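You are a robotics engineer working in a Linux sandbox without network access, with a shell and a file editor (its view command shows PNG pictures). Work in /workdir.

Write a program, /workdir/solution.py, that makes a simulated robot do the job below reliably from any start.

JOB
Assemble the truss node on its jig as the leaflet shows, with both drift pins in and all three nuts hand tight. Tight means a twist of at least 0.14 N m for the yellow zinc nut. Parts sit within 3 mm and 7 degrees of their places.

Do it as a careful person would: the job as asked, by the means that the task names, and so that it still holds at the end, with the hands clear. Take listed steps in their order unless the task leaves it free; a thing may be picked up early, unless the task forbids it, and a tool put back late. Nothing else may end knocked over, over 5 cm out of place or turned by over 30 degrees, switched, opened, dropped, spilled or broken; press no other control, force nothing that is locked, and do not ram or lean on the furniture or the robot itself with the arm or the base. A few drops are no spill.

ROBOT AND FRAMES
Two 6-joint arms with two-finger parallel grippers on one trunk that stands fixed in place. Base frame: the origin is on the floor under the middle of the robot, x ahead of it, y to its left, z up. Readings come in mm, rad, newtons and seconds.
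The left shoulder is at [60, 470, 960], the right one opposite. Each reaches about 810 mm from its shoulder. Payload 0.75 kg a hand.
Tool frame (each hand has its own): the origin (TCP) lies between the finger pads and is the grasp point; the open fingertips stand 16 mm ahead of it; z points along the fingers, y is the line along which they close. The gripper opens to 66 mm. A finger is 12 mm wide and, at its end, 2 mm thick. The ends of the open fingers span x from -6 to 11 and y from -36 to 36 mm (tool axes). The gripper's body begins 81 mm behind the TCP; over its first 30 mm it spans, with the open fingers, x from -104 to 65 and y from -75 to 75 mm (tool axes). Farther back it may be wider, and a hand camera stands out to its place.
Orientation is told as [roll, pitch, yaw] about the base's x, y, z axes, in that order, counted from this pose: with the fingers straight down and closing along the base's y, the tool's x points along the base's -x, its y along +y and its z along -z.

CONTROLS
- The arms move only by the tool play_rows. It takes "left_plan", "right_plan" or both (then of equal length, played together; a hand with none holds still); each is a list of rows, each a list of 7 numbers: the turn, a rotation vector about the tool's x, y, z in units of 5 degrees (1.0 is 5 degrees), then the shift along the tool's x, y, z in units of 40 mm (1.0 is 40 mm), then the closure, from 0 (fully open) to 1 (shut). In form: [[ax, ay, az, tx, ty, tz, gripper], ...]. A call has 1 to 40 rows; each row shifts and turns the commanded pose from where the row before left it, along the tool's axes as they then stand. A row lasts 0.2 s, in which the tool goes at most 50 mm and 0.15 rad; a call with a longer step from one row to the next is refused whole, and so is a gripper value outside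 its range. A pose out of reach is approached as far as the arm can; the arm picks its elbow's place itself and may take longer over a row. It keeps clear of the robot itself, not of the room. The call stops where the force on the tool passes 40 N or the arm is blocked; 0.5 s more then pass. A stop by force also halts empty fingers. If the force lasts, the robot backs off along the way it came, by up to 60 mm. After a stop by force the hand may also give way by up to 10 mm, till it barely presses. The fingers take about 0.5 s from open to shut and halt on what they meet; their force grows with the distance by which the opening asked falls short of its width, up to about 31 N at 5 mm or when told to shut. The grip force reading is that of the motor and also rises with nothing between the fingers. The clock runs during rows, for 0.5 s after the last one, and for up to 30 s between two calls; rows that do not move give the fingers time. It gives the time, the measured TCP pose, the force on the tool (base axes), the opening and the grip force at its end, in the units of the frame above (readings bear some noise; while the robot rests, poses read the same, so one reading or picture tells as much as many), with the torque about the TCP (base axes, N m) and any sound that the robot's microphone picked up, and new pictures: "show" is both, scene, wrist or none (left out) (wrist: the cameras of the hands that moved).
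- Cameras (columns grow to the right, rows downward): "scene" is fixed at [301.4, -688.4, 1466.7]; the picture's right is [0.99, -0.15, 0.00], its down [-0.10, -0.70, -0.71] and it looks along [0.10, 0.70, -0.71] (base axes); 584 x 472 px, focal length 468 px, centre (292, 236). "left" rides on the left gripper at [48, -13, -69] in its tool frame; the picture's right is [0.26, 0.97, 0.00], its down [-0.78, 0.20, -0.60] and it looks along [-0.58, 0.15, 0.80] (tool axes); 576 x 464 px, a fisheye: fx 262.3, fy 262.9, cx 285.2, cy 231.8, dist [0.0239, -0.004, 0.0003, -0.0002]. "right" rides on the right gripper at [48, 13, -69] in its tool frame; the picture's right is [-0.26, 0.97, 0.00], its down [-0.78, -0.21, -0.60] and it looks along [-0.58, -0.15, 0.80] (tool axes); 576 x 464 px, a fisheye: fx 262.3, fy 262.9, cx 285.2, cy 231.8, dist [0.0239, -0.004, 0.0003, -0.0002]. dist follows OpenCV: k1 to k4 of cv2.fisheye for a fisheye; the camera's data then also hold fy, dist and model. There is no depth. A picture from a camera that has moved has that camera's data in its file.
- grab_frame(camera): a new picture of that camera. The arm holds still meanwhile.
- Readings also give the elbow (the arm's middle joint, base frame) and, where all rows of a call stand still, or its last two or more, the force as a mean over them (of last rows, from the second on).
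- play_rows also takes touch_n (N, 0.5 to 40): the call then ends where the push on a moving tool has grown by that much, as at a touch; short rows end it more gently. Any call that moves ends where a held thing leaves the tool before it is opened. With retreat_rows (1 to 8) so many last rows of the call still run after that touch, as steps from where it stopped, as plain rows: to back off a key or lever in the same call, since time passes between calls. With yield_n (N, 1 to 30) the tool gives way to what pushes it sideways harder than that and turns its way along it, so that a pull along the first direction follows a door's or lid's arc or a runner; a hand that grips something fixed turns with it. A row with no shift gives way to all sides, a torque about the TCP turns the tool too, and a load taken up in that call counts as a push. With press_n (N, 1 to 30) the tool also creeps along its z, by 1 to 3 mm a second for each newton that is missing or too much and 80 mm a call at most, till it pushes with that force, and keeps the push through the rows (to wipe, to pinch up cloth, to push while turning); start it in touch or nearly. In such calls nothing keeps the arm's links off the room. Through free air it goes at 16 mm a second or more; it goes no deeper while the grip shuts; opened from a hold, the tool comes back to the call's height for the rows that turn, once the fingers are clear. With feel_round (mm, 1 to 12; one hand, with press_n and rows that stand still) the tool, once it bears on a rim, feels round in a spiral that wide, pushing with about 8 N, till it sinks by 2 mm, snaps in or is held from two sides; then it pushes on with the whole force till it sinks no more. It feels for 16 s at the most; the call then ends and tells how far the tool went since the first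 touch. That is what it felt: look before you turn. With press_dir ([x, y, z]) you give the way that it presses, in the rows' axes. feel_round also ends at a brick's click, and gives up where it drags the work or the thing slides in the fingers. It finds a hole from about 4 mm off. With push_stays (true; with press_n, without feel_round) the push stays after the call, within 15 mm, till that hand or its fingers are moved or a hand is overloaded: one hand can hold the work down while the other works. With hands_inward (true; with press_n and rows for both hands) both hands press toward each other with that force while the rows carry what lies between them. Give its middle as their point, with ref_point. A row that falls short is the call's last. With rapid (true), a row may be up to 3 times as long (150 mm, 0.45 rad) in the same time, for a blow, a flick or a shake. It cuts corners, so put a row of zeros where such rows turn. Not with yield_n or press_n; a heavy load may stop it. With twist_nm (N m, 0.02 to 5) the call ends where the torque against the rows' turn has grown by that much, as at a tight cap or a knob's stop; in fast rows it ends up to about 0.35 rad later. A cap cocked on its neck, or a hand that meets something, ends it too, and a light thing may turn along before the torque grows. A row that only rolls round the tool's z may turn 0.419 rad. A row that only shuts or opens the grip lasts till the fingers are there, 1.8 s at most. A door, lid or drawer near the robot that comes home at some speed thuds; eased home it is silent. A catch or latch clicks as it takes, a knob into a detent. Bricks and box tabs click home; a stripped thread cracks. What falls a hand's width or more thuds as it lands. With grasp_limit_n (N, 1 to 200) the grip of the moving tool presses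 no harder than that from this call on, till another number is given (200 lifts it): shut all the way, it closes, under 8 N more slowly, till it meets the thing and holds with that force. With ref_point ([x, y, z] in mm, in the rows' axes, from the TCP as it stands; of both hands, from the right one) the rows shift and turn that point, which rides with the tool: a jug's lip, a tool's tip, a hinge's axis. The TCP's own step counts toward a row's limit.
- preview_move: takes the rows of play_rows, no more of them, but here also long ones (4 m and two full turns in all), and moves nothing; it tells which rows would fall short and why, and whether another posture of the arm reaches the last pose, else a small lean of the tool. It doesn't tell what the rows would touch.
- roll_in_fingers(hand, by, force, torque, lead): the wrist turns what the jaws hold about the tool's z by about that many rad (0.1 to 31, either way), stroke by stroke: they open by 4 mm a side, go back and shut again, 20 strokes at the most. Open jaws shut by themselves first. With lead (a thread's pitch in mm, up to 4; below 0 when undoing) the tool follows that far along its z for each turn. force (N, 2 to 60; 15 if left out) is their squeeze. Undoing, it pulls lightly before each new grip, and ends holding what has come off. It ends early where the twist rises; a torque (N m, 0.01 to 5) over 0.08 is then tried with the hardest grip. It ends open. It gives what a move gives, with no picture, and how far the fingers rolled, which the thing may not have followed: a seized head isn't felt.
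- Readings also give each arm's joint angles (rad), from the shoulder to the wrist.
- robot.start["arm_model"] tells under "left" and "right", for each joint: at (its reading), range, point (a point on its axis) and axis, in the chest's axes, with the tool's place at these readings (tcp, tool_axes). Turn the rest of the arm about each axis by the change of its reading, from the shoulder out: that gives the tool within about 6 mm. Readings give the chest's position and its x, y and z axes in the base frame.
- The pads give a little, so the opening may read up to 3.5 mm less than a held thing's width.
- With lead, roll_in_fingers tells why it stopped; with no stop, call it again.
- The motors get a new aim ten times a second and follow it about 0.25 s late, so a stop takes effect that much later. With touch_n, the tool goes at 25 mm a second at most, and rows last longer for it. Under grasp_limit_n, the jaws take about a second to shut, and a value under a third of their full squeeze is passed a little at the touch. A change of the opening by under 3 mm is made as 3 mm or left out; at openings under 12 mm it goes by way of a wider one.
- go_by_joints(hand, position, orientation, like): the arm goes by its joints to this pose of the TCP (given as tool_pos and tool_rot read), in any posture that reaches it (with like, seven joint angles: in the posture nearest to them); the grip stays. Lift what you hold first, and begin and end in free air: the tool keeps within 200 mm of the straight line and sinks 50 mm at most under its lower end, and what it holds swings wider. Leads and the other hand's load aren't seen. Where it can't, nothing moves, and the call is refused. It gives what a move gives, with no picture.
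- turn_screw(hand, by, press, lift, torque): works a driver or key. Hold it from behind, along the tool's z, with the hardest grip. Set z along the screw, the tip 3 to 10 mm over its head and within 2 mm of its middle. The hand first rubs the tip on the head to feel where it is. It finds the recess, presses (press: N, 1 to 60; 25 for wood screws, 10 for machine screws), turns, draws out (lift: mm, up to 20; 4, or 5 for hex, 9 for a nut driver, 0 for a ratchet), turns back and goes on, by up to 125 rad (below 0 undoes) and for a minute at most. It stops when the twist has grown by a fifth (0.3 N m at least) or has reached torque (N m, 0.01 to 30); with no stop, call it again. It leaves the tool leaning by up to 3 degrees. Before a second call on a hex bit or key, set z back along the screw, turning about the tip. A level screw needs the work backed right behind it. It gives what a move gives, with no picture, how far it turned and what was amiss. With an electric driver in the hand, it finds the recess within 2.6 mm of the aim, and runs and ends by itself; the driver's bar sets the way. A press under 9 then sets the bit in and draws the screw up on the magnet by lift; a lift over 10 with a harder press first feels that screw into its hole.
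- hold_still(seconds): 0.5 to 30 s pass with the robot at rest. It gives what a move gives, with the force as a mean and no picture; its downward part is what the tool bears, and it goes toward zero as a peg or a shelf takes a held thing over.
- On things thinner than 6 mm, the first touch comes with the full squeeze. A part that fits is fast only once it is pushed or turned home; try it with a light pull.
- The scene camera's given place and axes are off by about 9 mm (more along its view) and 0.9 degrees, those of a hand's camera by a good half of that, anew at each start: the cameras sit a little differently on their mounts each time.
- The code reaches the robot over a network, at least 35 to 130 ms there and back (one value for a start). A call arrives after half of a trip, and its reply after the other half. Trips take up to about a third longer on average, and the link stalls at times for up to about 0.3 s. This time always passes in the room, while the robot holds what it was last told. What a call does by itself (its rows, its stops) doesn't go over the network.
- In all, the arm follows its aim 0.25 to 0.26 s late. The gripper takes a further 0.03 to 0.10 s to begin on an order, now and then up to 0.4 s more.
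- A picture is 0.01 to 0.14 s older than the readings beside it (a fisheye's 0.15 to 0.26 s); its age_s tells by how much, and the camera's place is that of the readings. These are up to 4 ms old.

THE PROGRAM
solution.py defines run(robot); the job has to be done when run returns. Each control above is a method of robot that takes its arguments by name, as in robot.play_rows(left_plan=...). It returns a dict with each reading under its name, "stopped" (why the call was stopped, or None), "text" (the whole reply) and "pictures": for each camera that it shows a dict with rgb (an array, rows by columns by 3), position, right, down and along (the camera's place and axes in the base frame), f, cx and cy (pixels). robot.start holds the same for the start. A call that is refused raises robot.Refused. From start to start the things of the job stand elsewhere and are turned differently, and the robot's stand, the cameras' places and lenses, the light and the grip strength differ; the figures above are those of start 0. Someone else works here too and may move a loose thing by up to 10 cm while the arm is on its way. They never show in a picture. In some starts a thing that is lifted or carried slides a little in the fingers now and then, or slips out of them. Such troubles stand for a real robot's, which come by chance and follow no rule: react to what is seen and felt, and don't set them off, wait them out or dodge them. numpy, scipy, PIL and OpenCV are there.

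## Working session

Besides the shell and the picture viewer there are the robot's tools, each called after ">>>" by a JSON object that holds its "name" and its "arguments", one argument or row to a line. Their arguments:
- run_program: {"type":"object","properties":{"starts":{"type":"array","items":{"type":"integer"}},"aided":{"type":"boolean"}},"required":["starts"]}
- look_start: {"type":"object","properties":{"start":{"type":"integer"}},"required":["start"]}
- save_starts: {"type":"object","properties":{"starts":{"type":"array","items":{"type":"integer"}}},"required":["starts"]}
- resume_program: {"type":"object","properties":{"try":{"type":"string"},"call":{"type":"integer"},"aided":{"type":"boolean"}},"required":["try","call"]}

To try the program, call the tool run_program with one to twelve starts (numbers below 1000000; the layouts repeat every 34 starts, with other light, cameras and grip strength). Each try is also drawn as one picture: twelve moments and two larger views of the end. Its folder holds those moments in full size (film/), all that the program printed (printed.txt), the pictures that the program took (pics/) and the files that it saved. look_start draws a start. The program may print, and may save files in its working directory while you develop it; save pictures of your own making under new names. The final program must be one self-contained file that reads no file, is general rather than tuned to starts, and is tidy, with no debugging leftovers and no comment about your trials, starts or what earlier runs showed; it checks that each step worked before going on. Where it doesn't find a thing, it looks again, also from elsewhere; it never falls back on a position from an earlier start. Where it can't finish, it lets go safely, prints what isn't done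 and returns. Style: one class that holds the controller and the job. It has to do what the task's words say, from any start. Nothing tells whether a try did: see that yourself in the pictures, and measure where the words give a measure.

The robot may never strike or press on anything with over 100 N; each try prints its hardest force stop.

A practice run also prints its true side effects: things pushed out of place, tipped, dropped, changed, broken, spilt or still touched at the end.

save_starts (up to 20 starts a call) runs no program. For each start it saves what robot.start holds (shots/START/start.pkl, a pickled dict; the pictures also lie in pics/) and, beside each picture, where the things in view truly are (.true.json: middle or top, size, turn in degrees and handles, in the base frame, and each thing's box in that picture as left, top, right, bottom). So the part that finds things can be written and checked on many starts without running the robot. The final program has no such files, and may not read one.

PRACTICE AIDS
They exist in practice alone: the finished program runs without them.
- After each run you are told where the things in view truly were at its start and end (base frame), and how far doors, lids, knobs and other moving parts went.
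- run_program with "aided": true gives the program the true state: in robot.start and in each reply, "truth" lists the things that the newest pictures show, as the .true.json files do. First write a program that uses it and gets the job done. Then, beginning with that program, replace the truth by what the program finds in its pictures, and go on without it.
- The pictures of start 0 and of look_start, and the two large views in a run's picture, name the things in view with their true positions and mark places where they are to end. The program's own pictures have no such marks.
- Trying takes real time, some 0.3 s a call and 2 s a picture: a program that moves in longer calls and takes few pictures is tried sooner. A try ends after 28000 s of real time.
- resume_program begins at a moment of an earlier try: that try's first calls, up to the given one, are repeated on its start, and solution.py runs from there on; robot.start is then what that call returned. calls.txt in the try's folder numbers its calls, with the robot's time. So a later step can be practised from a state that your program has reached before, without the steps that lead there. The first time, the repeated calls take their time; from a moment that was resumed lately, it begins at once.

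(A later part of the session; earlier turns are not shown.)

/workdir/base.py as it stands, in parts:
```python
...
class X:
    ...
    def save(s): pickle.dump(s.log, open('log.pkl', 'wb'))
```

```bash
cd /workdir && sed -n 1560,1930p solution.py
```

```text
                worst = np.max([np.roll(costs, back, 0) for back in range(12 * flats + 3)], 0) + 3 / flats
                first, grip = np.unravel_index(worst.argmin(), worst.shape)
                options.append(Record(cost=worst.min(), arm=arm, grip=SPANNER.frames[grip], first=headings[first],
                                      span=flats * FLAT))
        return min(options, key=lambda option: option.cost)

    @staticmethod
    def feasible(move, part):
        if not np.isfinite(move.cost):
            raise RuntimeError(f'no way was found to handle the {part.kind.name}')
        return move

    # ------------------------------------------------------------ handling

    def hover(self, move, part):
        self.travel(move.arm, shift(z=self.HOVER) @ move.tool, WIDEST)
        self.inspect(self.look(move.arm), part)

    def close_in(self, arm, tool, opening):
        """Brings the hand down to just above this pose, and gives the place of the fingertips at it."""
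        tips = carry(tool, [TIP])[0]
        self.go(arm, shift(z=24) @ tool, 10, opening=opening)
        self.settle(arm, shift(z=12) @ tool, tips, (1, 1, 3))
        return tips

    def straddle(self, move, part):
        """Brings the open fingers down on either side of a part."""
        tips = self.close_in(move.arm, move.tool, move.width + 2 * self.GAP)
        self.go(move.arm, shift(z=-1.0 * (part.kind is WASHER)) @ move.tool, 6, free=False)
        if self.miss(move.arm, move.tool, tips)[2] > 1.5:
            self.go(move.arm, shift(z=-1.5) @ move.tool, 4, free=False)

    def feel_for(self, step):
        """Feels whether a lost part has fallen into this step's place, where it wouldn't show."""
        part = Record(kind=step.kind, frame=self.jig.frame @ step.frame, arm=None, step=step.name, fast=True)
        move = self.feasible(self.plan(part, step, self.arms), part)
        self.travel(move.arm, shift(z=self.HOVER) @ move.tool, WIDEST)
        self.look(move.arm)
        self.straddle(move, part)
        self.set_fingers(move.arm, 0)
        felt = self.grips(move.arm, move.width, 1.5)
        if felt:
            self.parts, self.lost = self.parts + [part], None
        self.let_go(move.arm, move.width)
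        return felt

    def free_up(self, part):
        """Drags a part out of a tight place, if a close look bears the need out; it has then to be found again."""
        for _ in range(2):
            drag, seen = self.plan_drag(part), place_of(part.frame)
            if not drag:
                return False
            self.hover(drag, part)
        arm, tools = drag.arm, shift(*place_of(part.frame) - seen) @ np.array([drag.tool, drag.last])
        self.drags.append(drag.pull)
        self.close_in(arm, tools[0], 0)
        self.go(arm, shift(z=-9) @ tools[0], 4, free=False)
        self.follow(arm, self.solve(arm, shift(z=-9) @ tools[1]), 4, free=False)
        self.lift(arm, self.HOVER)
        part.frame = drag.end
        self.forget(part)
        return True

    def pick(self, part, step):
        """Looks at a part from just above, grips it and lifts it."""
        move = self.plan(part, step, self.arms)
        if not np.isfinite(move.cost):
            self.write_off(part, f'no grip was found on the {part.kind.name}')
        for _ in range(3):
            arm, seen_from = move.arm, move.tool
            self.hover(move, part)
            move = self.feasible(self.plan(part, step, [arm], seen_from), part)
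            change = to_twist(inverse(seen_from) @ move.tool)
            if length(change[:3]) < 15 and length(change[3:]) < 0.6:
                break
        else:
            raise RuntimeError(f"the {part.kind.name} wasn't seen clearly")
        self.straddle(move, part)
        frame, part.home = inverse(self.tool(arm)) @ part.frame, inverse(self.jig.frame) @ part.frame
        self.set_fingers(arm, 0)
        if not self.grips(arm, move.width, 1.5):
            self.write_off(part, f'the fingers missed the {part.kind.name}')
        if self.likelihood(part) > 1:  # it leaves a seat empty
            self.blanks.append((part.kind, place_of(part.frame)))
        frame[1, 3] = 0
        part.frame, part.doubt, part.width, part.misses = frame, spread(2, 4), move.width, 0
        part.arm, arm.held = arm, part
        self.set_load(arm, part.kind.mass)
        self.lift(arm, 50 if part.kind is PIN else 35)
        self.see_held(arm)

    @staticmethod
    def grips(arm, width, slack=3.5):
        return -4.5 < arm.width - width < slack

    def see_held(self, arm):
        """Takes a picture to learn where the fingers are over the jig, and how the part, which may slide, sits."""
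        part, trials = arm.held, []
        if not self.grips(arm, part.width):
            raise RuntimeError(f"the {part.kind.name} isn't in the {arm.name} hand")
        view, tool, back = self.look(arm), self.tool(arm), adjoint(inverse(part.frame))

        def after_sliding(mm):
            return part.doubt + back @ spread((mm, 0.2, mm), (0.3, min(3 * mm, 20), 0.3)) @ back.T

        starts = [(part.frame, 1, 1.25, 0), (part.frame, 5, 1, 0)]
        starts += [(shift(*TIP) @ rot_y(pivot) @ shift(*-TIP) @ part.frame, 3, 0.9, 0.65) for pivot in (-0.8, 0.8)]
        for _ in range(3 * (part.kind is PIN)):
            slid, _ = climb(overlap, [view], PIN, tool @ part.frame, after_sliding(12), self.random, 9, 64)
            starts.append((inverse(tool) @ slid, 3, 0.95, 0.5))
        for frame, slide, bonus, least in starts:
            trial = Record(**{**vars(part), 'frame': frame, 'doubt': after_sliding(slide), 'source': part})
            fit = self.see(view, trial, 0.05)
            trials.append((fit.count * bonus * (fit.share >= least), trial))
            if fit.share > 0.7:
                break
        best = max(trials, key=lambda pair: pair[0])[1]
        part.frame, part.doubt = best.frame, best.doubt

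    def tool_for(self, move, rise):
        """The tool's pose with the held part so far over the move's target."""
        return shift(z=rise) @ self.jig.frame @ move.target @ inverse(move.arm.held.frame)

    def place(self, move):
        """Sets the held part down at the move's target, over its stud or into its socket if it has one."""
        arm, part, step = move.arm, move.arm.held, move.step
        entry = step.entry if step else 0
        self.travel(arm, self.tool_for(move, entry + 26))
        self.see_held(arm)
        self.go(arm, self.tool_for(move, entry + (13 if step else 6)), 10)
        if step and not self.enter(move):
            step.misses, part.misses = step.misses + 1, part.misses + 1
            raise RuntimeError(f"the {step.name} didn't go on")
        if step and step.turn:
            self.go(arm, self.tool(arm), free=False)
            frame = self.on_stud(step, THREAD, heading(self.tool(arm) @ part.frame))
        else:
            self.go(arm, self.tool_for(move, -1.5), 6, free=False)
            if not step and length(place_of(self.tool(arm)) - place_of(self.tool_for(move, 0))) > 12:
                raise RuntimeError(f"the {part.kind.name} couldn't be put down")
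            self.set_load(arm, 0)
            self.go(arm, self.tool_for(move, -1.5), 6, free=False)
            frame = self.jig.frame @ (step.frame if step else move.target)
        part.frame, part.arm, arm.held = frame, None, None
        self.set_load(arm, 0)
        self.let_go(arm, part.width)
        if step and step.shows:
            self.confirm(arm, part, spread(0.7, 1.5))

    def enter(self, move):
        """One try at getting the held part onto its stud, into its socket or into the thread."""
        arm, step = move.arm, move.step
        axis, aside = place_of(self.jig.frame @ step.axis), shift(*self.ASIDE[step.misses % len(self.ASIDE)])
        self.see_held(arm)
        over = aside @ self.tool_for(move, step.entry + 3)
        self.settle(arm, over, axis, (0.65, 0.65, 2.5))
        if length(self.miss(arm, over, axis)[:2]) > 3:
            return False
        if step.turn:
            return self.catch_thread(arm, shift(z=-7.5) @ over, axis, step.turn)
        for push in (8, 13):
            self.go(arm, aside @ self.tool_for(move, step.entry - push), 4, free=False)
            self.see_held(arm)
            depth = -self.miss(arm, self.tool_for(move, step.entry), axis)[2]
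            if not 1.5 < depth < 5:
                break
        return depth >= 5

    def catch_thread(self, arm, pressed, axis, turn):
        """Presses the held nut on its stud and turns it; it has caught if a light pull then doesn't take it along."""
        self.go(arm, pressed, 4, free=False)
        self.swing(arm, pressed, axis, turn, 6, free=False)
        low = self.tool(arm)
        self.go(arm, shift(z=6) @ low, 4, free=False)
        if self.miss(arm, low, axis)[2] < 3:
            return True
        self.go(arm, shift(z=16) @ low, 4, free=False)
        return self.miss(arm, low, axis)[2] < 8 or not self.grips(arm, arm.held.width)

    def let_go(self, arm, width):
        self.set_fingers(arm, min(width + 2 * self.GAP, WIDEST))
        self.go(arm, shift(z=self.HOVER) @ self.tool(arm), 12)
        self.set_fingers(arm, WIDEST)

    # ------------------------------------------------------------ running a nut down

    def on_stud(self, step, height, yaw):
        """The pose of a step's nut so far over its seat."""
        return shift(*place_of(self.jig.frame @ step.frame @ shift(z=height))) @ rot_z(yaw)

    def swing(self, arm, tool, axis, angle, pace=15.0, sink=0.0, **options):
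        """Takes the tool from this pose clockwise round an upright axis, sinking so far on the way."""
        shares = np.linspace(0, 1, 2 + int(abs(angle) / 0.1))
        tools = shift(*axis) @ shift(z=-sink * shares) @ rot_z(-angle * shares) @ shift(*-axis) @ tool
        return self.follow(arm, self.solve(arm, tools), pace, **options)

    def tighten(self, nut, step):
        """Runs a nut down in strokes, till the wrist's torque shows it tight or the fingers slip off its flats."""
        strokes = self.feasible(self.plan_strokes(nut), nut)
        arm, wide, tight, stops = strokes.arm, SPANNER.widths[0] + 14, False, 0
        height = place_of(inverse(self.jig.frame @ step.frame) @ nut.frame)[2]
        start = (strokes.first - heading(nut.frame) + 0.1) % FLAT - 0.1

        def nut_at(angle):
            return self.on_stud(step, max(height, 0), strokes.first - angle)

        self.travel(arm, shift(z=20) @ nut_at(start) @ strokes.grip, wide)
        self.look(arm)
        axis = place_of(nut_at(0))
        while height > -2 * PITCH and stops < 6:
            self.settle(arm, nut_at(start) @ strokes.grip, axis, (2.5, 2.5, 2))
            self.set_fingers(arm, 0)
            if not self.grips(arm, SPANNER.widths[0]):
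                self.write_off(nut, f'the fingers missed the {step.name}')
            span = max(strokes.span - start, 0.3)
            stop = self.swing(arm, nut_at(start) @ strokes.grip, axis, span, 6 if height < LEAD * (span + 1) else 15,
                              np.clip(height, 0, LEAD * span), free=False, twist_nm=0.15)
            stops += bool(stop)
            resists = (stop or arm.twist > 0.15) and self.grips(arm, SPANNER.widths[0])
            tight = resists and self.proof_twist(arm, axis) > self.TIGHT
            reached = (strokes.first - heading(self.tool(arm) @ inverse(strokes.grip)) + 0.5) % (2 * np.pi) - 0.5
            height -= LEAD * max(reached - start, 0.3)
            nut.frame, start = nut_at(reached), (reached + 0.1) % FLAT - 0.1
            if tight or not self.grips(arm, SPANNER.widths[0], 0.8):
                break
            self.set_fingers(arm, wide)
            self.set_aim(arm, arm.aim - arm.drift)
            self.swing(arm, nut.frame @ strokes.grip, axis, start - reached)
        self.let_go(arm, SPANNER.widths[0])
        self.confirm(arm, nut, spread((0.3, 0.3, 2), (0.5, 0.5, 12)))
        nut.fast = tight and self.misfit(nut, step.frame) < 3

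    def proof_twist(self, arm, axis):
        """Turns a little further in steps, and gives the torque that the nut bore, in N m."""
        tool, twists = self.tool(arm), []
        for angle in np.arange(4) * 0.05:
            self.swing(arm, shift(*axis) @ rot_z(-angle) @ shift(*-axis) @ tool, axis, 0.05, free=False)
            twists.append(arm.twist)
        self.go(arm, self.tool(arm), free=False)
        return np.mean(sorted(twists)[-2:])

    # ------------------------------------------------------------ the leaflet's steps

    def misfit(self, part, frame):
        """How far a part's ends are from where they would be at this pose on the jig."""
        ends = part.kind.ends
        return length(carry(self.jig.frame @ frame @ part.kind.twins, ends) - carry(part.frame, ends)).max(1).min()

    def is_placed(self, part, step):
        if part.arm:
            return False
        if step.turn:
            return min(self.misfit(part, shift(z=rise) @ step.frame) for rise in range(0, 13, 2)) < 4.5
        # A washer that lies this near to its place can only be round the stud.
        return self.misfit(part, step.frame) < (6 if part.kind is WASHER else 2.5)

    def is_in_the_way(self, part, step):
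        """Whether a loose part lies where this step's part is to go, or would be hard to take from there afterwards."""
        future = moved_hulls(step.kind.shape.hulls, self.jig.frame @ step.frame)
        above = carry(shift(z=np.arange(0, 40, 8)) @ part.frame, part.kind.points)
        gap, hulls = nearness(above, future, 60).min(), self.obstacles(part)
        if not 4 < gap < 60:
            return gap < 60
        before, after = (self.grip_costs(part.kind, part.frame[None], around)[0] for around in (hulls, hulls + future))
        return after > before + 1 or np.isinf(after)

    def choose(self, step):
        """The part to move next: one in the hand, at the step's place or in the way, else the handiest of its kind."""
        loose = [part for part in self.parts if not part.step]
        own = [part for part in loose if part.kind is step.kind]
        urgent = [part for part in loose if part.arm or part.kind is step.kind and self.misfit(part, step.frame) < 40]
        urgent = urgent or [part for part in loose if part.kind is not step.kind and self.is_in_the_way(part, step)]
        if urgent or len(own) < 2:
            return next(iter(urgent + own), None)
        return min(own, key=lambda part: self.plan(part, step, self.arms).cost + self.misfit(part, step.frame) / 500)

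    def attempt(self, step):
        """One move toward a step: a search, a part taken to its place or to a spot, or a nut run down.

        A nut that is still missing is looked for at the step's place before that is covered.
        """
        if not self.jig:
            self.survey()
        if self.lost and self.lost[0] is step.kind and not step.shows and self.feel_for(step):
            return
        if self.lost:
            self.search(*self.lost)
        if step.tries == 1 and self.missing(NUT):
            self.search(NUT, place_of(self.jig.frame @ step.frame))
        part = self.part_at(step) or self.choose(step)
        if not part:
            self.search(step.kind)
            if step.turn and step.tries > 1 and not self.choose(step):
                # A nut may not show against the yellow brace, so the fingers feel for it on the stud.
                frame = self.on_stud(step, 0, 0)
                self.parts.append(Record(kind=NUT, frame=frame, arm=None, step=step.name, fast=False))
        elif part.step:
            self.tighten(part, step)
        else:
            goal = step if part.kind is step.kind else None
            if not (goal and self.is_placed(part, step)):
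                self.move(part, goal)
            if goal and self.is_placed(part, step):
                part.step, part.fast = step.name, not step.turn

    def move(self, part, step):
        """Takes a part toward its step's place, or aside; after three misses it is put down for a new grip."""
        if not part.arm:
            if self.free_up(part):
                return
            self.pick(part, step)
        self.place(self.plan(part, step if part.misses < 3 else None, [part.arm]))
        if part.misses >= 3 and part.kind is PIN:
            self.review_braces()

    def review_braces(self):
        """A brace that has been turned away from its socket has to be laid again."""
        for step in self.steps:
            brace = self.part_at(step)
            if brace and 'brace' in step.name:
                for view in self.look_near(place_of(brace.frame))[-1:]:
                    self.inspect(view, brace)
                if not self.is_placed(brace, step):
                    brace.step = None

    def part_at(self, step):
        return next((part for part in self.parts if part.step == step.name), None)

    def undone(self):
        return [step for step in self.steps if not any(part.step == step.name and part.fast for part in self.parts)]

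    def recover(self):
        """After a mishap: forgets what has left a hand, opens empty fingers, and raises a hand that is low."""
        for arm in self.arms:
            arm.mishaps += [] if arm.parked else [self.tool(arm)]
            if arm.held and not self.grips(arm, arm.held.width):
                self.forget(arm.held)
            if not arm.held and arm.opening < WIDEST:
                self.set_fingers(arm, min(arm.width + 2 * self.GAP, WIDEST))
            if self.tool(arm)[2, 3] < TABLE + 90:
                self.lift(arm, 35)

    def carefully(self, action, *arguments):
        """Does something; a mishap is reported and recovered from."""
        for move in (lambda: action(*arguments), self.recover, self.recover, self.recover):
            try:
                return move()
            except (RuntimeError, ValueError, self.robot.Refused) as mishap:
                print(mishap)

    def put_down(self, arm):
        if arm.held:
            self.place(self.plan(arm.held, None, [arm]))

    def run(self):
        while self.undone() and self.undone()[0].tries < self.TRIES:
            step = self.undone()[0]
            if not step.tries:
                self.arms[0].mishaps, self.arms[1].mishaps, self.drags = [], [], []
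            step.tries += 1
            self.carefully(self.attempt, step)
        for arm in sorted(self.arms, key=lambda arm: arm.parked):
            for action in (self.put_down, self.put_down, self.park):
                self.carefully(action, arm)
        left = [step.name for step in self.undone()]
        print('Not done: ' + ', '.join(left) if left else 'The truss node is assembled.')


def run(robot):
    TrussJob(robot).run()
```

```bash
cd /workdir && cp solution.py old/solution_final_v11.py && grep -n "pickle\|open(\|import " solution.py && md5sum solution.py
```

```text
6:from itertools import combinations, compress
7:from types import SimpleNamespace as Record
9:import cv2
10:import numpy as np
11:from scipy.linalg import block_diag
12:from scipy.spatial.transform import Rotation
90eddb527edbd7f9c165390190b8d37d  solution.py
```

>>> {"name": "run_program", "arguments": {
  "starts": [332,333,334,335,336,337,338,339,340,341,342,343]
}}

```text
start 332: the program ran to its end; ended at 1516 s after 728 calls; force stops 0; side effects: none; picture: runs/054_start332/film.png
truly, at the start (base frame, mm): long flat brace middle [356.0, 351.0, 765.0], turned -96.0 degrees; short flat brace middle [440.0, 342.0, 765.0], turned -96.0 degrees; tube strut middle [525.0, 387.0, 765.0], turned 176.0 degrees; drift pin middle [464.0, -284.0, 792.0], turned -81.0 degrees; drift pin middle [477.0, -363.0, 792.0], turned -81.0 degrees; large washer middle [377.0, -280.0, 759.0], turned -81.0 degrees; large washer middle [387.0, -337.0, 759.0], turned -81.0 degrees; large washer middle [396.0, -394.0, 759.0], turned -81.0 degrees; yellow zinc nut middle [570.0, -477.0, 745.0], turned 174.0 degrees; yellow zinc nut middle [672.0, -171.0, 745.0], turned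 89.0 degrees; fixings holder middle [389.0, -337.0, 760.0], turned -81.0 degrees; brace rest middle [440.0, 342.0, 750.0], turned -96.0 degrees; truss node leaflet middle [749.0, 89.0, 873.0], turned -77.0 degrees
truly, at the end (base frame, mm): long flat brace middle [473.0, 93.0, 780.0], turned 45.0 degrees; short flat brace middle [463.0, -122.0, 780.0], turned 135.0 degrees; tube strut middle [496.0, -20.0, 780.0], turned -90.0 degrees; drift pin middle [520.0, 140.0, 795.0], turned 26.0 degrees; drift pin middle [498.0, -157.0, 795.0], turned -108.0 degrees; large washer middle [436.0, -20.0, 785.0], turned -114.0 degrees; large washer middle [427.0, 48.0, 785.0], turned 35.0 degrees; large washer middle [427.0, -87.0, 785.0], turned -106.0 degrees; yellow zinc nut middle [427.0, 47.0, 792.0], turned -145.0 degrees; yellow zinc nut middle [435.0, -20.0, 792.0], turned 92.0 degrees; yellow zinc nut middle [427.0, -87.0, 792.0], turned 170.0 degrees; fixings holder middle [389.0, -337.0, 760.0], turned -81.0 degrees; brace rest middle [440.0, 342.0, 750.0], turned -96.0 degrees
the right arm was stopped (right hand): the held thing left the tool; the commanded pose is now the measured one
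The truss node is assembled.

start 333: the program ran to its end; ended at 1577 s after 694 calls; force stops 0; side effects: none; picture: runs/054_start333/film.png
truly, at the start (base frame, mm): long flat brace middle [436.0, 438.0, 765.0], turned -88.0 degrees; short flat brace middle [521.0, 441.0, 765.0], turned -88.0 degrees; tube strut middle [696.0, 399.0, 759.0], turned 119.0 degrees; drift pin middle [528.0, -205.0, 792.0], turned -94.0 degrees; drift pin middle [522.0, -285.0, 792.0], turned -94.0 degrees; large washer middle [445.0, -181.0, 759.0], turned -94.0 degrees; large washer middle [440.0, -239.0, 759.0], turned -94.0 degrees; large washer middle [436.0, -296.0, 759.0], turned -94.0 degrees; yellow zinc nut middle [321.0, -114.0, 750.0], turned -86.0 degrees; yellow zinc nut middle [638.0, -270.0, 745.0], turned 177.0 degrees; yellow zinc nut middle [500.0, -379.0, 745.0], turned -127.0 degrees; fixings holder middle [443.0, -239.0, 760.0], turned -94.0 degrees
truly, at the end (base frame, mm): long flat brace middle [474.0, 193.0, 780.0], turned 45.0 degrees; short flat brace middle [463.0, -23.0, 780.0], turned 135.0 degrees; tube strut middle [496.0, 80.0, 780.0], turned -90.0 degrees; drift pin middle [519.0, 239.0, 794.0], turned -32.0 degrees; drift pin middle [499.0, -58.0, 795.0], turned -71.0 degrees; large washer middle [436.0, 80.0, 785.0], turned -96.0 degrees; large washer middle [428.0, 147.0, 785.0], turned -97.0 degrees; large washer middle [428.0, 14.0, 785.0], turned -112.0 degrees; yellow zinc nut middle [435.0, 80.0, 792.0], turned 170.0 degrees; yellow zinc nut middle [427.0, 147.0, 792.0], turned -124.0 degrees; yellow zinc nut middle [427.0, 13.0, 792.0], turned -146.0 degrees; brace rest middle [521.0, 441.0, 750.0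], turned -88.0 degrees; fixings holder middle [443.0, -239.0, 760.0], turned -94.0 degrees
the nut isn't where it was
The truss node is assembled.

start 334: the program ran to its end; ended at 1319 s after 599 calls; force stops 0; side effects: none; picture: runs/054_start334/film.png
truly, at the start (base frame, mm): long flat brace middle [407.0, 247.0, 765.0], turned -90.0 degrees; short flat brace middle [492.0, 247.0, 765.0], turned -90.0 degrees; tube strut middle [513.0, 98.0, 757.0], turned 84.0 degrees; drift pin middle [618.0, -430.0, 792.0], turned -110.0 degrees; drift pin middle [591.0, -505.0, 792.0], turned -110.0 degrees; large washer middle [544.0, -385.0, 759.0], turned -110.0 degrees; large washer middle [524.0, -439.0, 759.0], turned -110.0 degrees; large washer middle [505.0, -494.0, 759.0], turned -110.0 degrees; yellow zinc nut middle [658.0, -172.0, 745.0], turned 51.0 degrees; yellow zinc nut middle [645.0, -287.0, 745.0], turned 14.0 degrees; yellow zinc nut middle [313.0, -206.0, 749.0], turned 74.0 degrees; fixings holder middle [527.0, -440.0, 760.0], turned -110.0 degrees; brace rest middle [492.0, 247.0, 750.0], turned -90.0 degrees
truly, at the end (base frame, mm): long flat brace middle [474.0, -7.0, 780.0], turned -135.0 degrees; short flat brace middle [463.0, -222.0, 780.0], turned 135.0 degrees; tube strut middle [496.0, -121.0, 780.0], turned -91.0 degrees; drift pin middle [520.0, 40.0, 795.0], turned -25.0 degrees; drift pin middle [498.0, -258.0, 795.0], turned -77.0 degrees; large washer middle [435.0, -119.0, 785.0], turned -112.0 degrees; large washer middle [428.0, -52.0, 785.0], turned -114.0 degrees; large washer middle [428.0, -187.0, 785.0], turned -115.0 degrees; yellow zinc nut middle [427.0, -53.0, 792.0], turned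 86.0 degrees; yellow zinc nut middle [435.0, -120.0, 792.0], turned 11.0 degrees; yellow zinc nut middle [427.0, -187.0, 792.0], turned -85.0 degrees; fixings holder middle [527.0, -440.0, 760.0], turned -110.0 degrees; brace rest middle [492.0, 247.0, 750.0], turned -90.0 degrees
The truss node is assembled.

start 335: the program ran to its end; ended at 1590 s after 735 calls; force stops 0; side effects: none; picture: runs/054_start335/film.png
truly, at the start (base frame, mm): long flat brace middle [470.0, 423.0, 765.0], turned -109.0 degrees; short flat brace middle [551.0, 395.0, 765.0], turned -109.0 degrees; tube strut middle [604.0, 227.0, 757.0], turned -142.0 degrees; drift pin middle [578.0, -235.0, 792.0], turned -90.0 degrees; drift pin middle [578.0, -315.0, 792.0], turned -90.0 degrees; large washer middle [493.0, -216.0, 759.0], turned -90.0 degrees; large washer middle [493.0, -274.0, 759.0], turned -90.0 degrees; large washer middle [493.0, -332.0, 759.0], turned -90.0 degrees; yellow zinc nut middle [584.0, 15.0, 757.0], turned 38.0 degrees; yellow zinc nut middle [657.0, -129.0, 745.0], turned -1.0 degrees; yellow zinc nut middle [447.0, -128.0, 757.0], turned 121.0 degrees; fixings holder middle [496.0, -274.0, 760.0], turned -90.0 degrees; brace rest middle [551.0, 395.0, 750.0], turned -109.0 degrees
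truly, at the end (base frame, mm): long flat brace middle [472.0, 144.0, 780.0], turned -135.0 degrees; short flat brace middle [462.0, -72.0, 780.0], turned 135.0 degrees; tube strut middle [495.0, 30.0, 780.0], turned -90.0 degrees; drift pin middle [519.0, 189.0, 795.0], turned 147.0 degrees; drift pin middle [497.0, -106.0, 795.0], turned -67.0 degrees; large washer middle [435.0, 30.0, 785.0], turned -85.0 degrees; large washer middle [427.0, 98.0, 785.0], turned 52.0 degrees; large washer middle [428.0, -37.0, 785.0], turned -114.0 degrees; yellow zinc nut middle [427.0, -37.0, 792.0], turned -6.0 degrees; yellow zinc nut middle [427.0, 97.0, 792.0], turned 56.0 degrees; yellow zinc nut middle [435.0, 30.0, 792.0], turned 171.0 degrees; brace rest middle [551.0, 395.0, 750.0], turned -109.0 degrees; fixings holder middle [496.0, -274.0, 760.0], turned -90.0 degrees
the right nut didn't go on
the right nut didn't go on
The truss node is assembled.

start 336: the program ran to its end; ended at 1449 s after 657 calls; force stops 0; side effects: none; picture: runs/054_start336/film.png
truly, at the start (base frame, mm): long flat brace middle [328.0, 390.0, 765.0], turned -82.0 degrees; short flat brace middle [412.0, 402.0, 765.0], turned -82.0 degrees; tube strut middle [434.0, 250.0, 757.0], turned -87.0 degrees; drift pin middle [579.0, -266.0, 792.0], turned -87.0 degrees; drift pin middle [583.0, -346.0, 792.0], turned -87.0 degrees; large washer middle [494.0, -252.0, 759.0], turned -87.0 degrees; large washer middle [496.0, -310.0, 759.0], turned -87.0 degrees; large washer middle [499.0, -368.0, 759.0], turned -87.0 degrees; yellow zinc nut middle [663.0, -204.0, 745.0], turned 74.0 degrees; yellow zinc nut middle [549.0, -28.0, 757.0], turned -151.0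 degrees; yellow zinc nut middle [300.0, -309.0, 745.0], turned 77.0 degrees; fixings holder middle [499.0, -310.0, 760.0], turned -87.0 degrees; brace rest middle [412.0, 402.0, 750.0], turned -82.0 degrees; truss node leaflet middle [751.0, 78.0, 873.0], turned -107.0 degrees
truly, at the end (base frame, mm): long flat brace middle [474.0, 143.0, 780.0], turned 45.0 degrees; short flat brace middle [463.0, -73.0, 780.0], turned -45.0 degrees; tube strut middle [496.0, 29.0, 780.0], turned -90.0 degrees; drift pin middle [519.0, 189.0, 795.0], turned -146.0 degrees; drift pin middle [498.0, -108.0, 794.0], turned -49.0 degrees; large washer middle [435.0, 31.0, 785.0], turned -98.0 degrees; large washer middle [428.0, 98.0, 785.0], turned -84.0 degrees; large washer middle [427.0, -37.0, 785.0], turned -158.0 degrees; yellow zinc nut middle [427.0, -37.0, 792.0], turned 87.0 degrees; yellow zinc nut middle [435.0, 30.0, 792.0], turned -126.0 degrees; yellow zinc nut middle [427.0, 97.0, 792.0], turned -135.0 degrees; brace rest middle [412.0, 402.0, 750.0], turned -82.0 degrees; fixings holder middle [499.0, -310.0, 760.0], turned -87.0 degrees
the right washer didn't go on
the left nut didn't go on
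The truss node is assembled.

start 337: the program ran to its end; ended at 1679 s after 718 calls; force stops 0; side effects: none; picture: runs/054_start337/film.png
truly, at the start (base frame, mm): long flat brace middle [360.0, 355.0, 765.0], turned -88.0 degrees; short flat brace middle [445.0, 359.0, 765.0], turned -88.0 degrees; tube strut middle [555.0, 459.0, 765.0], turned 174.0 degrees; drift pin middle [665.0, -217.0, 792.0], turned -79.0 degrees; drift pin middle [680.0, -296.0, 792.0], turned -79.0 degrees; large washer middle [578.0, -215.0, 759.0], turned -79.0 degrees; large washer middle [589.0, -272.0, 759.0], turned -79.0 degrees; large washer middle [600.0, -329.0, 759.0], turned -79.0 degrees; yellow zinc nut middle [379.0, -224.0, 745.0], turned -164.0 degrees; yellow zinc nut middle [524.0, 42.0, 757.0], turned -172.0 degrees; yellow zinc nut middle [555.0, -433.0, 745.0], turned -76.0 degrees; fixings holder middle [591.0, -272.0, 760.0], turned -79.0 degrees; brace rest middle [445.0, 359.0, 750.0], turned -88.0 degrees
truly, at the end (base frame, mm): long flat brace middle [524.0, 142.0, 780.0], turned -135.0 degrees; short flat brace middle [513.0, -73.0, 780.0], turned -45.0 degrees; tube strut middle [546.0, 29.0, 780.0], turned -90.0 degrees; drift pin middle [570.0, 188.0, 795.0], turned -115.0 degrees; drift pin middle [549.0, -108.0, 795.0], turned -56.0 degrees; large washer middle [486.0, 31.0, 785.0], turned -112.0 degrees; large washer middle [477.0, 97.0, 785.0], turned -88.0 degrees; large washer middle [478.0, -36.0, 785.0], turned -114.0 degrees; yellow zinc nut middle [477.0, 97.0, 792.0], turned -115.0 degrees; yellow zinc nut middle [485.0, 30.0, 792.0], turned -171.0 degrees; yellow zinc nut middle [477.0, -37.0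, 792.0], turned -44.0 degrees; brace rest middle [445.0, 359.0, 750.0], turned -88.0 degrees; fixings holder middle [591.0, -272.0, 760.0], turned -79.0 degrees
The truss node is assembled.

start 338: the program ran to its end; ended at 1575 s after 782 calls; force stops 1, the hardest at 40 N; side effects: none; picture: runs/054_start338/film.png
truly, at the start (base frame, mm): long flat brace middle [385.0, 278.0, 765.0], turned -72.0 degrees; short flat brace middle [466.0, 305.0, 765.0], turned -72.0 degrees; tube strut middle [558.0, 360.0, 765.0], turned 36.0 degrees; drift pin middle [613.0, -377.0, 792.0], turned -97.0 degrees; drift pin middle [603.0, -457.0, 792.0], turned -97.0 degrees; large washer middle [531.0, -349.0, 759.0], turned -97.0 degrees; large washer middle [524.0, -407.0, 759.0], turned -97.0 degrees; large washer middle [517.0, -464.0, 759.0], turned -97.0 degrees; yellow zinc nut middle [357.0, -299.0, 745.0], turned -37.0 degrees; yellow zinc nut middle [333.0, -358.0, 745.0], turned 178.0 degrees; yellow zinc nut middle [375.0, -400.0, 745.0], turned 10.0 degrees; fixings holder middle [526.0, -407.0, 760.0], turned -97.0 degrees; brace rest middle [466.0, 305.0, 750.0], turned -72.0 degrees
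truly, at the end (base frame, mm): long flat brace middle [523.0, 44.0, 780.0], turned -135.0 degrees; short flat brace middle [513.0, -173.0, 780.0], turned 135.0 degrees; tube strut middle [546.0, -69.0, 780.0], turned -90.0 degrees; drift pin middle [569.0, 89.0, 794.0], turned -111.0 degrees; drift pin middle [549.0, -208.0, 795.0], turned -68.0 degrees; large washer middle [486.0, -69.0, 785.0], turned -105.0 degrees; large washer middle [478.0, -2.0, 785.0], turned -115.0 degrees; large washer middle [478.0, -137.0, 785.0], turned -116.0 degrees; yellow zinc nut middle [485.0, -70.0, 792.0], turned -33.0 degrees; yellow zinc nut middle [477.0, -3.0, 792.0], turned -24.0 degrees; yellow zinc nut middle [477.0, -137.0, 792.0], turned -24.0 degrees; brace rest middle [466.0, 305.0, 750.0], turned -72.0 degrees; fixings holder middle [526.0, -407.0, 760.0], turned -97.0 degrees
The truss node is assembled.

start 339: the program ran to its end; ended at 1302 s after 565 calls; force stops 0; side effects: none; picture: runs/054_start339/film.png
truly, at the start (base frame, mm): long flat brace middle [343.0, 387.0, 765.0], turned -76.0 degrees; short flat brace middle [425.0, 407.0, 765.0], turned -76.0 degrees; tube strut middle [579.0, 163.0, 757.0], turned -164.0 degrees; drift pin middle [466.0, -309.0, 792.0], turned -104.0 degrees; drift pin middle [447.0, -387.0, 792.0], turned -104.0 degrees; large washer middle [388.0, -272.0, 759.0], turned -104.0 degrees; large washer middle [374.0, -328.0, 759.0], turned -104.0 degrees; large washer middle [360.0, -384.0, 759.0], turned -104.0 degrees; yellow zinc nut middle [348.0, -141.0, 757.0], turned -47.0 degrees; yellow zinc nut middle [596.0, -66.0, 745.0], turned -125.0 degrees; yellow zinc nut middle [600.0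, -207.0, 745.0], turned 38.0 degrees; fixings holder middle [376.0, -328.0, 760.0], turned -104.0 degrees; brace rest middle [425.0, 407.0, 750.0], turned -76.0 degrees
truly, at the end (base frame, mm): long flat brace middle [424.0, 142.0, 780.0], turned -135.0 degrees; short flat brace middle [414.0, -73.0, 780.0], turned -45.0 degrees; tube strut middle [446.0, 29.0, 780.0], turned -90.0 degrees; drift pin middle [469.0, 188.0, 795.0], turned 159.0 degrees; drift pin middle [449.0, -108.0, 795.0], turned -32.0 degrees; large washer middle [386.0, 31.0, 785.0], turned -111.0 degrees; large washer middle [378.0, 98.0, 785.0], turned -128.0 degrees; large washer middle [378.0, -37.0, 785.0], turned -100.0 degrees; yellow zinc nut middle [377.0, -37.0, 792.0], turned 38.0 degrees; yellow zinc nut middle [377.0, 97.0, 792.0], turned -83.0 degrees; yellow zinc nut middle [385.0, 30.0, 792.0], turned 93.0 degrees; brace rest middle [425.0, 407.0, 750.0], turned -76.0 degrees; fixings holder middle [376.0, -328.0, 760.0], turned -104.0 degrees
The truss node is assembled.

start 340: the program ran to its end; ended at 1571 s after 728 calls; force stops 0; side effects: none; picture: runs/054_start340/film.png
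truly, at the start (base frame, mm): long flat brace middle [318.0, 353.0, 765.0], turned -98.0 degrees; short flat brace middle [402.0, 341.0, 765.0], turned -98.0 degrees; tube strut middle [624.0, 260.0, 757.0], turned 4.0 degrees; drift pin middle [476.0, -295.0, 792.0], turned -95.0 degrees; drift pin middle [469.0, -374.0, 792.0], turned -95.0 degrees; large washer middle [393.0, -269.0, 759.0], turned -95.0 degrees; large washer middle [388.0, -327.0, 759.0], turned -95.0 degrees; large washer middle [383.0, -384.0, 759.0], turned -95.0 degrees; yellow zinc nut middle [495.0, -41.0, 757.0], turned -89.0 degrees; yellow zinc nut middle [626.0, -175.0, 745.0], turned -173.0 degrees; yellow zinc nut middle [529.0, -93.0, 757.0], turned 176.0 degrees; fixings holder middle [390.0, -327.0, 760.0], turned -95.0 degrees; brace rest middle [402.0, 341.0, 750.0], turned -98.0 degrees
truly, at the end (base frame, mm): long flat brace middle [474.0, 93.0, 780.0], turned -134.0 degrees; short flat brace middle [462.0, -123.0, 780.0], turned 136.0 degrees; tube strut middle [495.0, -21.0, 780.0], turned -90.0 degrees; drift pin middle [519.0, 139.0, 794.0], turned 24.0 degrees; drift pin middle [498.0, -158.0, 794.0], turned -78.0 degrees; large washer middle [436.0, -19.0, 785.0], turned -114.0 degrees; large washer middle [427.0, 48.0, 785.0], turned -130.0 degrees; large washer middle [427.0, -87.0, 785.0], turned -112.0 degrees; yellow zinc nut middle [427.0, -87.0, 792.0], turned -95.0 degrees; yellow zinc nut middle [427.0, 47.0, 792.0], turned -144.0 degrees; yellow zinc nut middle [435.0, -20.0, 792.0], turned -150.0 degrees; brace rest middle [402.0, 341.0, 750.0], turned -98.0 degrees; fixings holder middle [390.0, -327.0, 760.0], turned -95.0 degrees
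The truss node is assembled.

start 341: the program ran to its end; ended at 1624 s after 674 calls; force stops 0; side effects: none; picture: runs/054_start341/film.png
truly, at the start (base frame, mm): long flat brace middle [394.0, 380.0, 765.0], turned -84.0 degrees; short flat brace middle [478.0, 389.0, 765.0], turned -84.0 degrees; tube strut middle [422.0, 248.0, 757.0], turned 89.0 degrees; drift pin middle [590.0, -222.0, 792.0], turned -90.0 degrees; drift pin middle [590.0, -302.0, 792.0], turned -90.0 degrees; large washer middle [505.0, -204.0, 759.0], turned -90.0 degrees; large washer middle [505.0, -262.0, 759.0], turned -90.0 degrees; large washer middle [505.0, -320.0, 759.0], turned -90.0 degrees; yellow zinc nut middle [576.0, -148.0, 757.0], turned 179.0 degrees; yellow zinc nut middle [334.0, -89.0, 745.0], turned 58.0 degrees; yellow zinc nut middle [381.0, -418.0, 745.0], turned 120.0 degrees; fixings holder middle [507.0, -262.0, 760.0], turned -90.0 degrees; brace rest middle [478.0, 389.0, 750.0], turned -84.0 degrees
truly, at the end (base frame, mm): long flat brace middle [523.0, 143.0, 780.0], turned -135.0 degrees; short flat brace middle [513.0, -73.0, 780.0], turned -45.0 degrees; tube strut middle [546.0, 29.0, 780.0], turned -90.0 degrees; drift pin middle [569.0, 189.0, 794.0], turned -176.0 degrees; drift pin middle [548.0, -108.0, 794.0], turned -77.0 degrees; large washer middle [486.0, 31.0, 785.0], turned -113.0 degrees; large washer middle [477.0, 96.0, 785.0], turned -104.0 degrees; large washer middle [478.0, -37.0, 785.0], turned -116.0 degrees; yellow zinc nut middle [485.0, 30.0, 792.0], turned 151.0 degrees; yellow zinc nut middle [477.0, 97.0, 792.0], turned 48.0 degrees; yellow zinc nut middle [477.0, -37.0, 792.0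], turned -92.0 degrees; brace rest middle [478.0, 389.0, 750.0], turned -84.0 degrees; fixings holder middle [507.0, -262.0, 760.0], turned -90.0 degrees
The truss node is assembled.

start 342: the program ran to its end; ended at 1652 s after 719 calls; force stops 0; side effects: none; picture: runs/054_start342/film.png
truly, at the start (base frame, mm): long flat brace middle [378.0, 401.0, 765.0], turned -90.0 degrees; short flat brace middle [463.0, 401.0, 765.0], turned -90.0 degrees; tube strut middle [655.0, 351.0, 757.0], turned 167.0 degrees; drift pin middle [568.0, -313.0, 792.0], turned -101.0 degrees; drift pin middle [553.0, -392.0, 792.0], turned -101.0 degrees; large washer middle [489.0, -279.0, 759.0], turned -101.0 degrees; large washer middle [477.0, -336.0, 759.0], turned -101.0 degrees; large washer middle [466.0, -393.0, 759.0], turned -101.0 degrees; yellow zinc nut middle [664.0, -159.0, 745.0], turned -176.0 degrees; yellow zinc nut middle [348.0, -120.0, 745.0], turned 65.0 degrees; yellow zinc nut middle [341.0, -186.0, 745.0], turned -150.0 degrees; fixings holder middle [480.0, -336.0, 760.0], turned -101.0 degrees
truly, at the end (base frame, mm): long flat brace middle [524.0, 142.0, 780.0], turned -135.0 degrees; short flat brace middle [513.0, -73.0, 780.0], turned -45.0 degrees; tube strut middle [546.0, 30.0, 780.0], turned -90.0 degrees; drift pin middle [571.0, 188.0, 795.0], turned -177.0 degrees; drift pin middle [549.0, -108.0, 795.0], turned -66.0 degrees; large washer middle [485.0, 31.0, 785.0], turned -128.0 degrees; large washer middle [478.0, 97.0, 785.0], turned -51.0 degrees; large washer middle [478.0, -37.0, 785.0], turned -115.0 degrees; yellow zinc nut middle [477.0, -37.0, 792.0], turned -163.0 degrees; yellow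 zinc nut middle [485.0, 30.0, 792.0], turned 130.0 degrees; yellow zinc nut middle [477.0, 97.0, 792.0], turned -126.0 degrees; brace rest middle [463.0, 401.0, 750.0], turned -90.0 degrees; fixings holder middle [480.0, -336.0, 760.0], turned -101.0 degrees
the nut isn't where it was
The truss node is assembled.

start 343: the program ran to its end; ended at 1526 s after 687 calls; force stops 0; side effects: none; picture: runs/054_start343/film.png
truly, at the start (base frame, mm): long flat brace middle [436.0, 447.0, 765.0], turned -100.0 degrees; short flat brace middle [520.0, 432.0, 765.0], turned -100.0 degrees; tube strut middle [645.0, 444.0, 765.0], turned 70.0 degrees; drift pin middle [557.0, -207.0, 792.0], turned -61.0 degrees; drift pin middle [596.0, -277.0, 792.0], turned -61.0 degrees; large washer middle [474.0, -232.0, 759.0], turned -61.0 degrees; large washer middle [502.0, -283.0, 759.0], turned -61.0 degrees; large washer middle [530.0, -334.0, 759.0], turned -61.0 degrees; yellow zinc nut middle [291.0, -310.0, 745.0], turned -39.0 degrees; yellow zinc nut middle [336.0, -277.0, 745.0], turned 60.0 degrees; yellow zinc nut middle [293.0, -259.0, 745.0], turned 152.0 degrees; fixings holder middle [504.0, -282.0, 760.0], turned -61.0 degrees; brace rest middle [520.0, 432.0, 750.0], turned -100.0 degrees
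truly, at the end (base frame, mm): long flat brace middle [473.0, 193.0, 780.0], turned -135.0 degrees; short flat brace middle [463.0, -23.0, 780.0], turned 135.0 degrees; tube strut middle [495.0, 79.0, 780.0], turned -90.0 degrees; drift pin middle [519.0, 239.0, 794.0], turned -103.0 degrees; drift pin middle [498.0, -58.0, 794.0], turned -31.0 degrees; large washer middle [435.0, 81.0, 785.0], turned -99.0 degrees; large washer middle [428.0, 147.0, 785.0], turned 97.0 degrees; large washer middle [428.0, 14.0, 785.0], turned 22.0 degrees; yellow zinc nut middle [427.0, 13.0, 792.0], turned -76.0 degrees; yellow zinc nut middle [427.0, 147.0, 792.0], turned 113.0 degrees; yellow zinc nut middle [435.0, 80.0, 792.0], turned 104.0 degrees; brace rest middle [520.0, 432.0, 750.0], turned -100.0 degrees; fixings holder middle [504.0, -282.0, 760.0], turned -61.0 degrees
the left washer didn't go on
the left washer didn't go on
the left washer didn't go on
The truss node is assembled.
```

View /workdir/runs/054_start343/film.png

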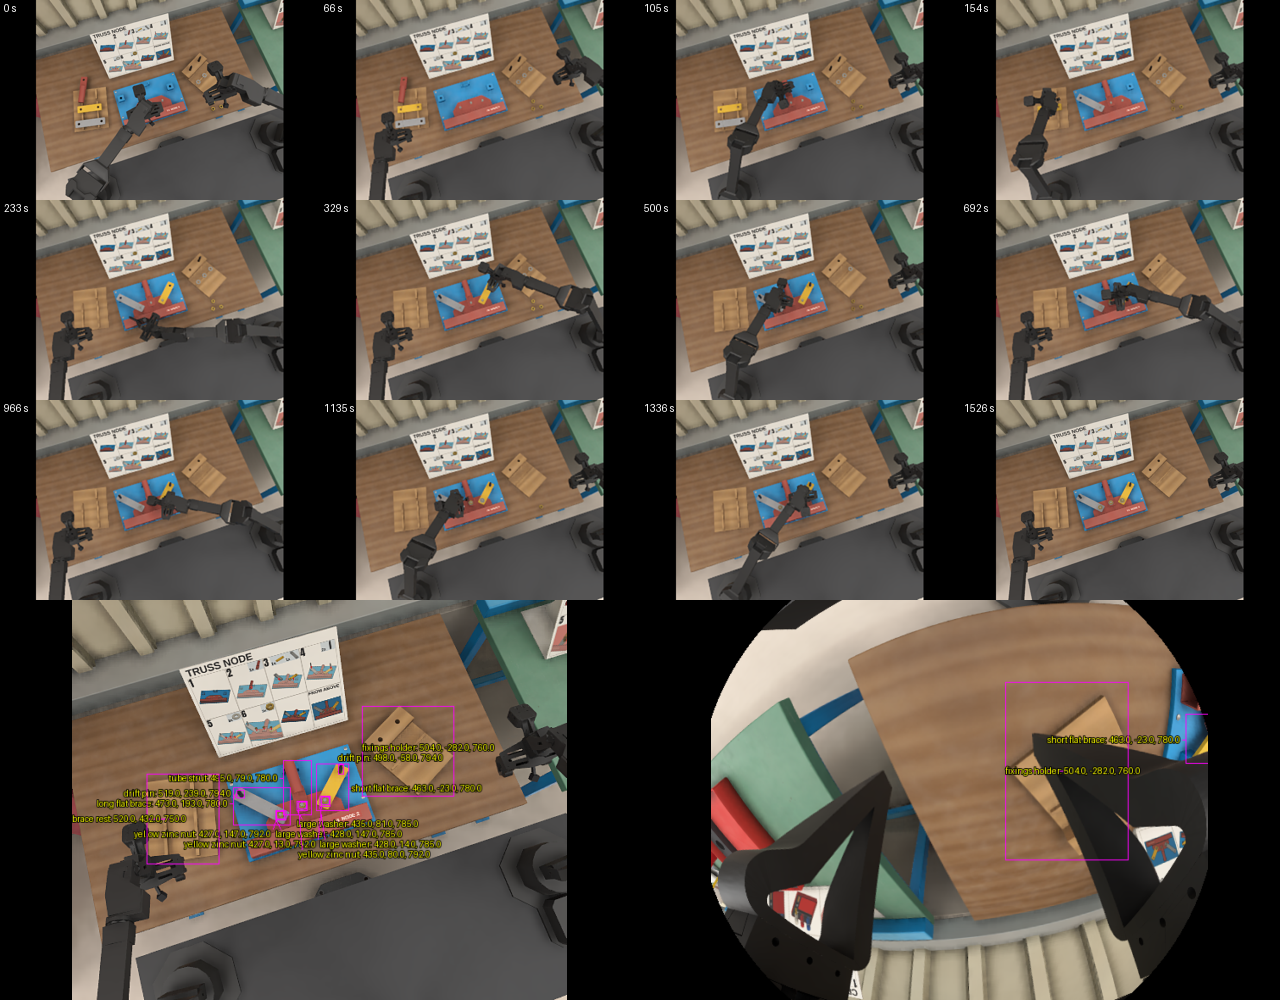

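```bash
cd /workdir && ls runs/054_start332 runs/054_start332/film | head -40 && tail -5 runs/054_start332/calls.txt | cut -c1-300 && grep -n -i "left the tool\|stopped" runs/054_start33[28]/calls.txt | cut -c1-220 | head -20
```

```text
runs/054_start332:
calls.txt
film
film.png
pics
printed.txt
solution.py

runs/054_start332/film:
00_0s.png
01_68s.png
02_112s.png
03_184s.png
04_262s.png
05_364s.png
06_502s.png
07_712s.png
08_940s.png
09_1159s.png
10_1357s.png
11_1516s.png
724 1507.7 s grab_frame
725 1508.5 s go_by_joints
726 1513.8 s play_rows
727 1514.6 s go_by_joints
728 1515.8 s play_rows
```

```bash
cd /workdir && cat > tmp/measure54.py <<'EOF'
import numpy as np
# long, short, tube (x, y, turn); left pin, right pin; washers m, l, r; nuts m, l, r
D = {
332: [(473,93,45),(463,-122,135),(496,-20,-90),(520,140),(498,-157),(436,-20),(427,48),(427,-87),(435,-20),(427,47),(427,-87)],
333: [(474,193,45),(463,-23,135),(496,80,-90),(519,239),(499,-58),(436,80),(428,147),(428,14),(435,80),(427,147),(427,13)],
334: [(474,-7,-135),(463,-222,135),(496,-121,-91),(520,40),(498,-258),(435,-119),(428,-52),(428,-187),(435,-120),(427,-53),(427,-187)],
335: [(472,144,-135),(462,-72,135),(495,30,-90),(519,189),(497,-106),(435,30),(427,98),(428,-37),(435,30),(427,97),(427,-37)],
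336: [(474,143,45),(463,-73,-45),(496,29,-90),(519,189),(498,-108),(435,31),(428,98),(427,-37),(435,30),(427,97),(427,-37)],
337: [(524,142,-135),(513,-73,-45),(546,29,-90),(570,188),(549,-108),(486,31),(477,97),(478,-36),(485,30),(477,97),(477,-37)],
338: [(523,44,-135),(513,-173,135),(546,-69,-90),(569,89),(549,-208),(486,-69),(478,-2),(478,-137),(485,-70),(477,-3),(477,-137)],
339: [(424,142,-135),(414,-73,-45),(446,29,-90),(469,188),(449,-108),(386,31),(378,98),(378,-37),(385,30),(377,97),(377,-37)],
340: [(474,93,-134),(462,-123,136),(495,-21,-90),(519,139),(498,-158),(436,-19),(427,48),(427,-87),(435,-20),(427,47),(427,-87)],
341: [(523,143,-135),(513,-73,-45),(546,29,-90),(569,189),(548,-108),(486,31),(477,96),(478,-37),(485,30),(477,97),(477,-37)],
342: [(524,142,-135),(513,-73,-45),(546,30,-90),(571,188),(549,-108),(485,31),(478,97),(478,-37),(485,30),(477,97),(477,-37)],
343: [(473,193,-135),(463,-23,135),(495,79,-90),(519,239),(498,-58),(435,81),(428,147),(428,14),(435,80),(427,147),(427,13)],
}
s = 0.5 ** 0.5
N = np.array([(160*s,160*s),(145*s,-145*s),(135,0),(225*s,225*s),(195*s,-195*s)] + [(75,0),(95*s,95*s),(95*s,-95*s)]*2)
for k, v in D.items():
    P = np.array([p[:2] for p in v], float)
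    o = (P[8:] - N[8:]).mean(0)
    e = np.linalg.norm(P - o - N, axis=1)
    a = [abs((v[i][2] - n + 90) % 180 - 90) for i, n in enumerate((45, -45, -90))]
    print(k, 'max mm %.1f' % e.max(), 'max deg', max(a))
EOF
python tmp/measure54.py; md5sum solution.py runs/054_start343/solution.py; cat runs/054_start338/printed.txt; python - <<'EOF'
from PIL import Image
import glob
ims=[]
for s in range(332,344):
    f=sorted(glob.glob(f'/workdir/runs/054_start{s}/film/*.png'))[-1]
    ims.append(Image.open(f).convert('RGB').resize((438,354)))
W=Image.new('RGB',(438*4,354*3))
for i,im in enumerate(ims): W.paste(im,(438*(i%4),354*(i//4)))
W.save('/workdir/tmp/ends54.png')
EOF
```

```text
332 max mm 1.4 max deg 0
333 max mm 1.5 max deg 0
334 max mm 1.5 max deg 1
335 max mm 2.0 max deg 0
336 max mm 1.5 max deg 0
337 max mm 1.5 max deg 0
338 max mm 1.5 max deg 0
339 max mm 1.7 max deg 0
340 max mm 1.5 max deg 1
341 max mm 1.5 max deg 0
342 max mm 2.3 max deg 0
343 max mm 1.5 max deg 0
90eddb527edbd7f9c165390190b8d37d  solution.py
90eddb527edbd7f9c165390190b8d37d  runs/054_start343/solution.py
The truss node is assembled.
```

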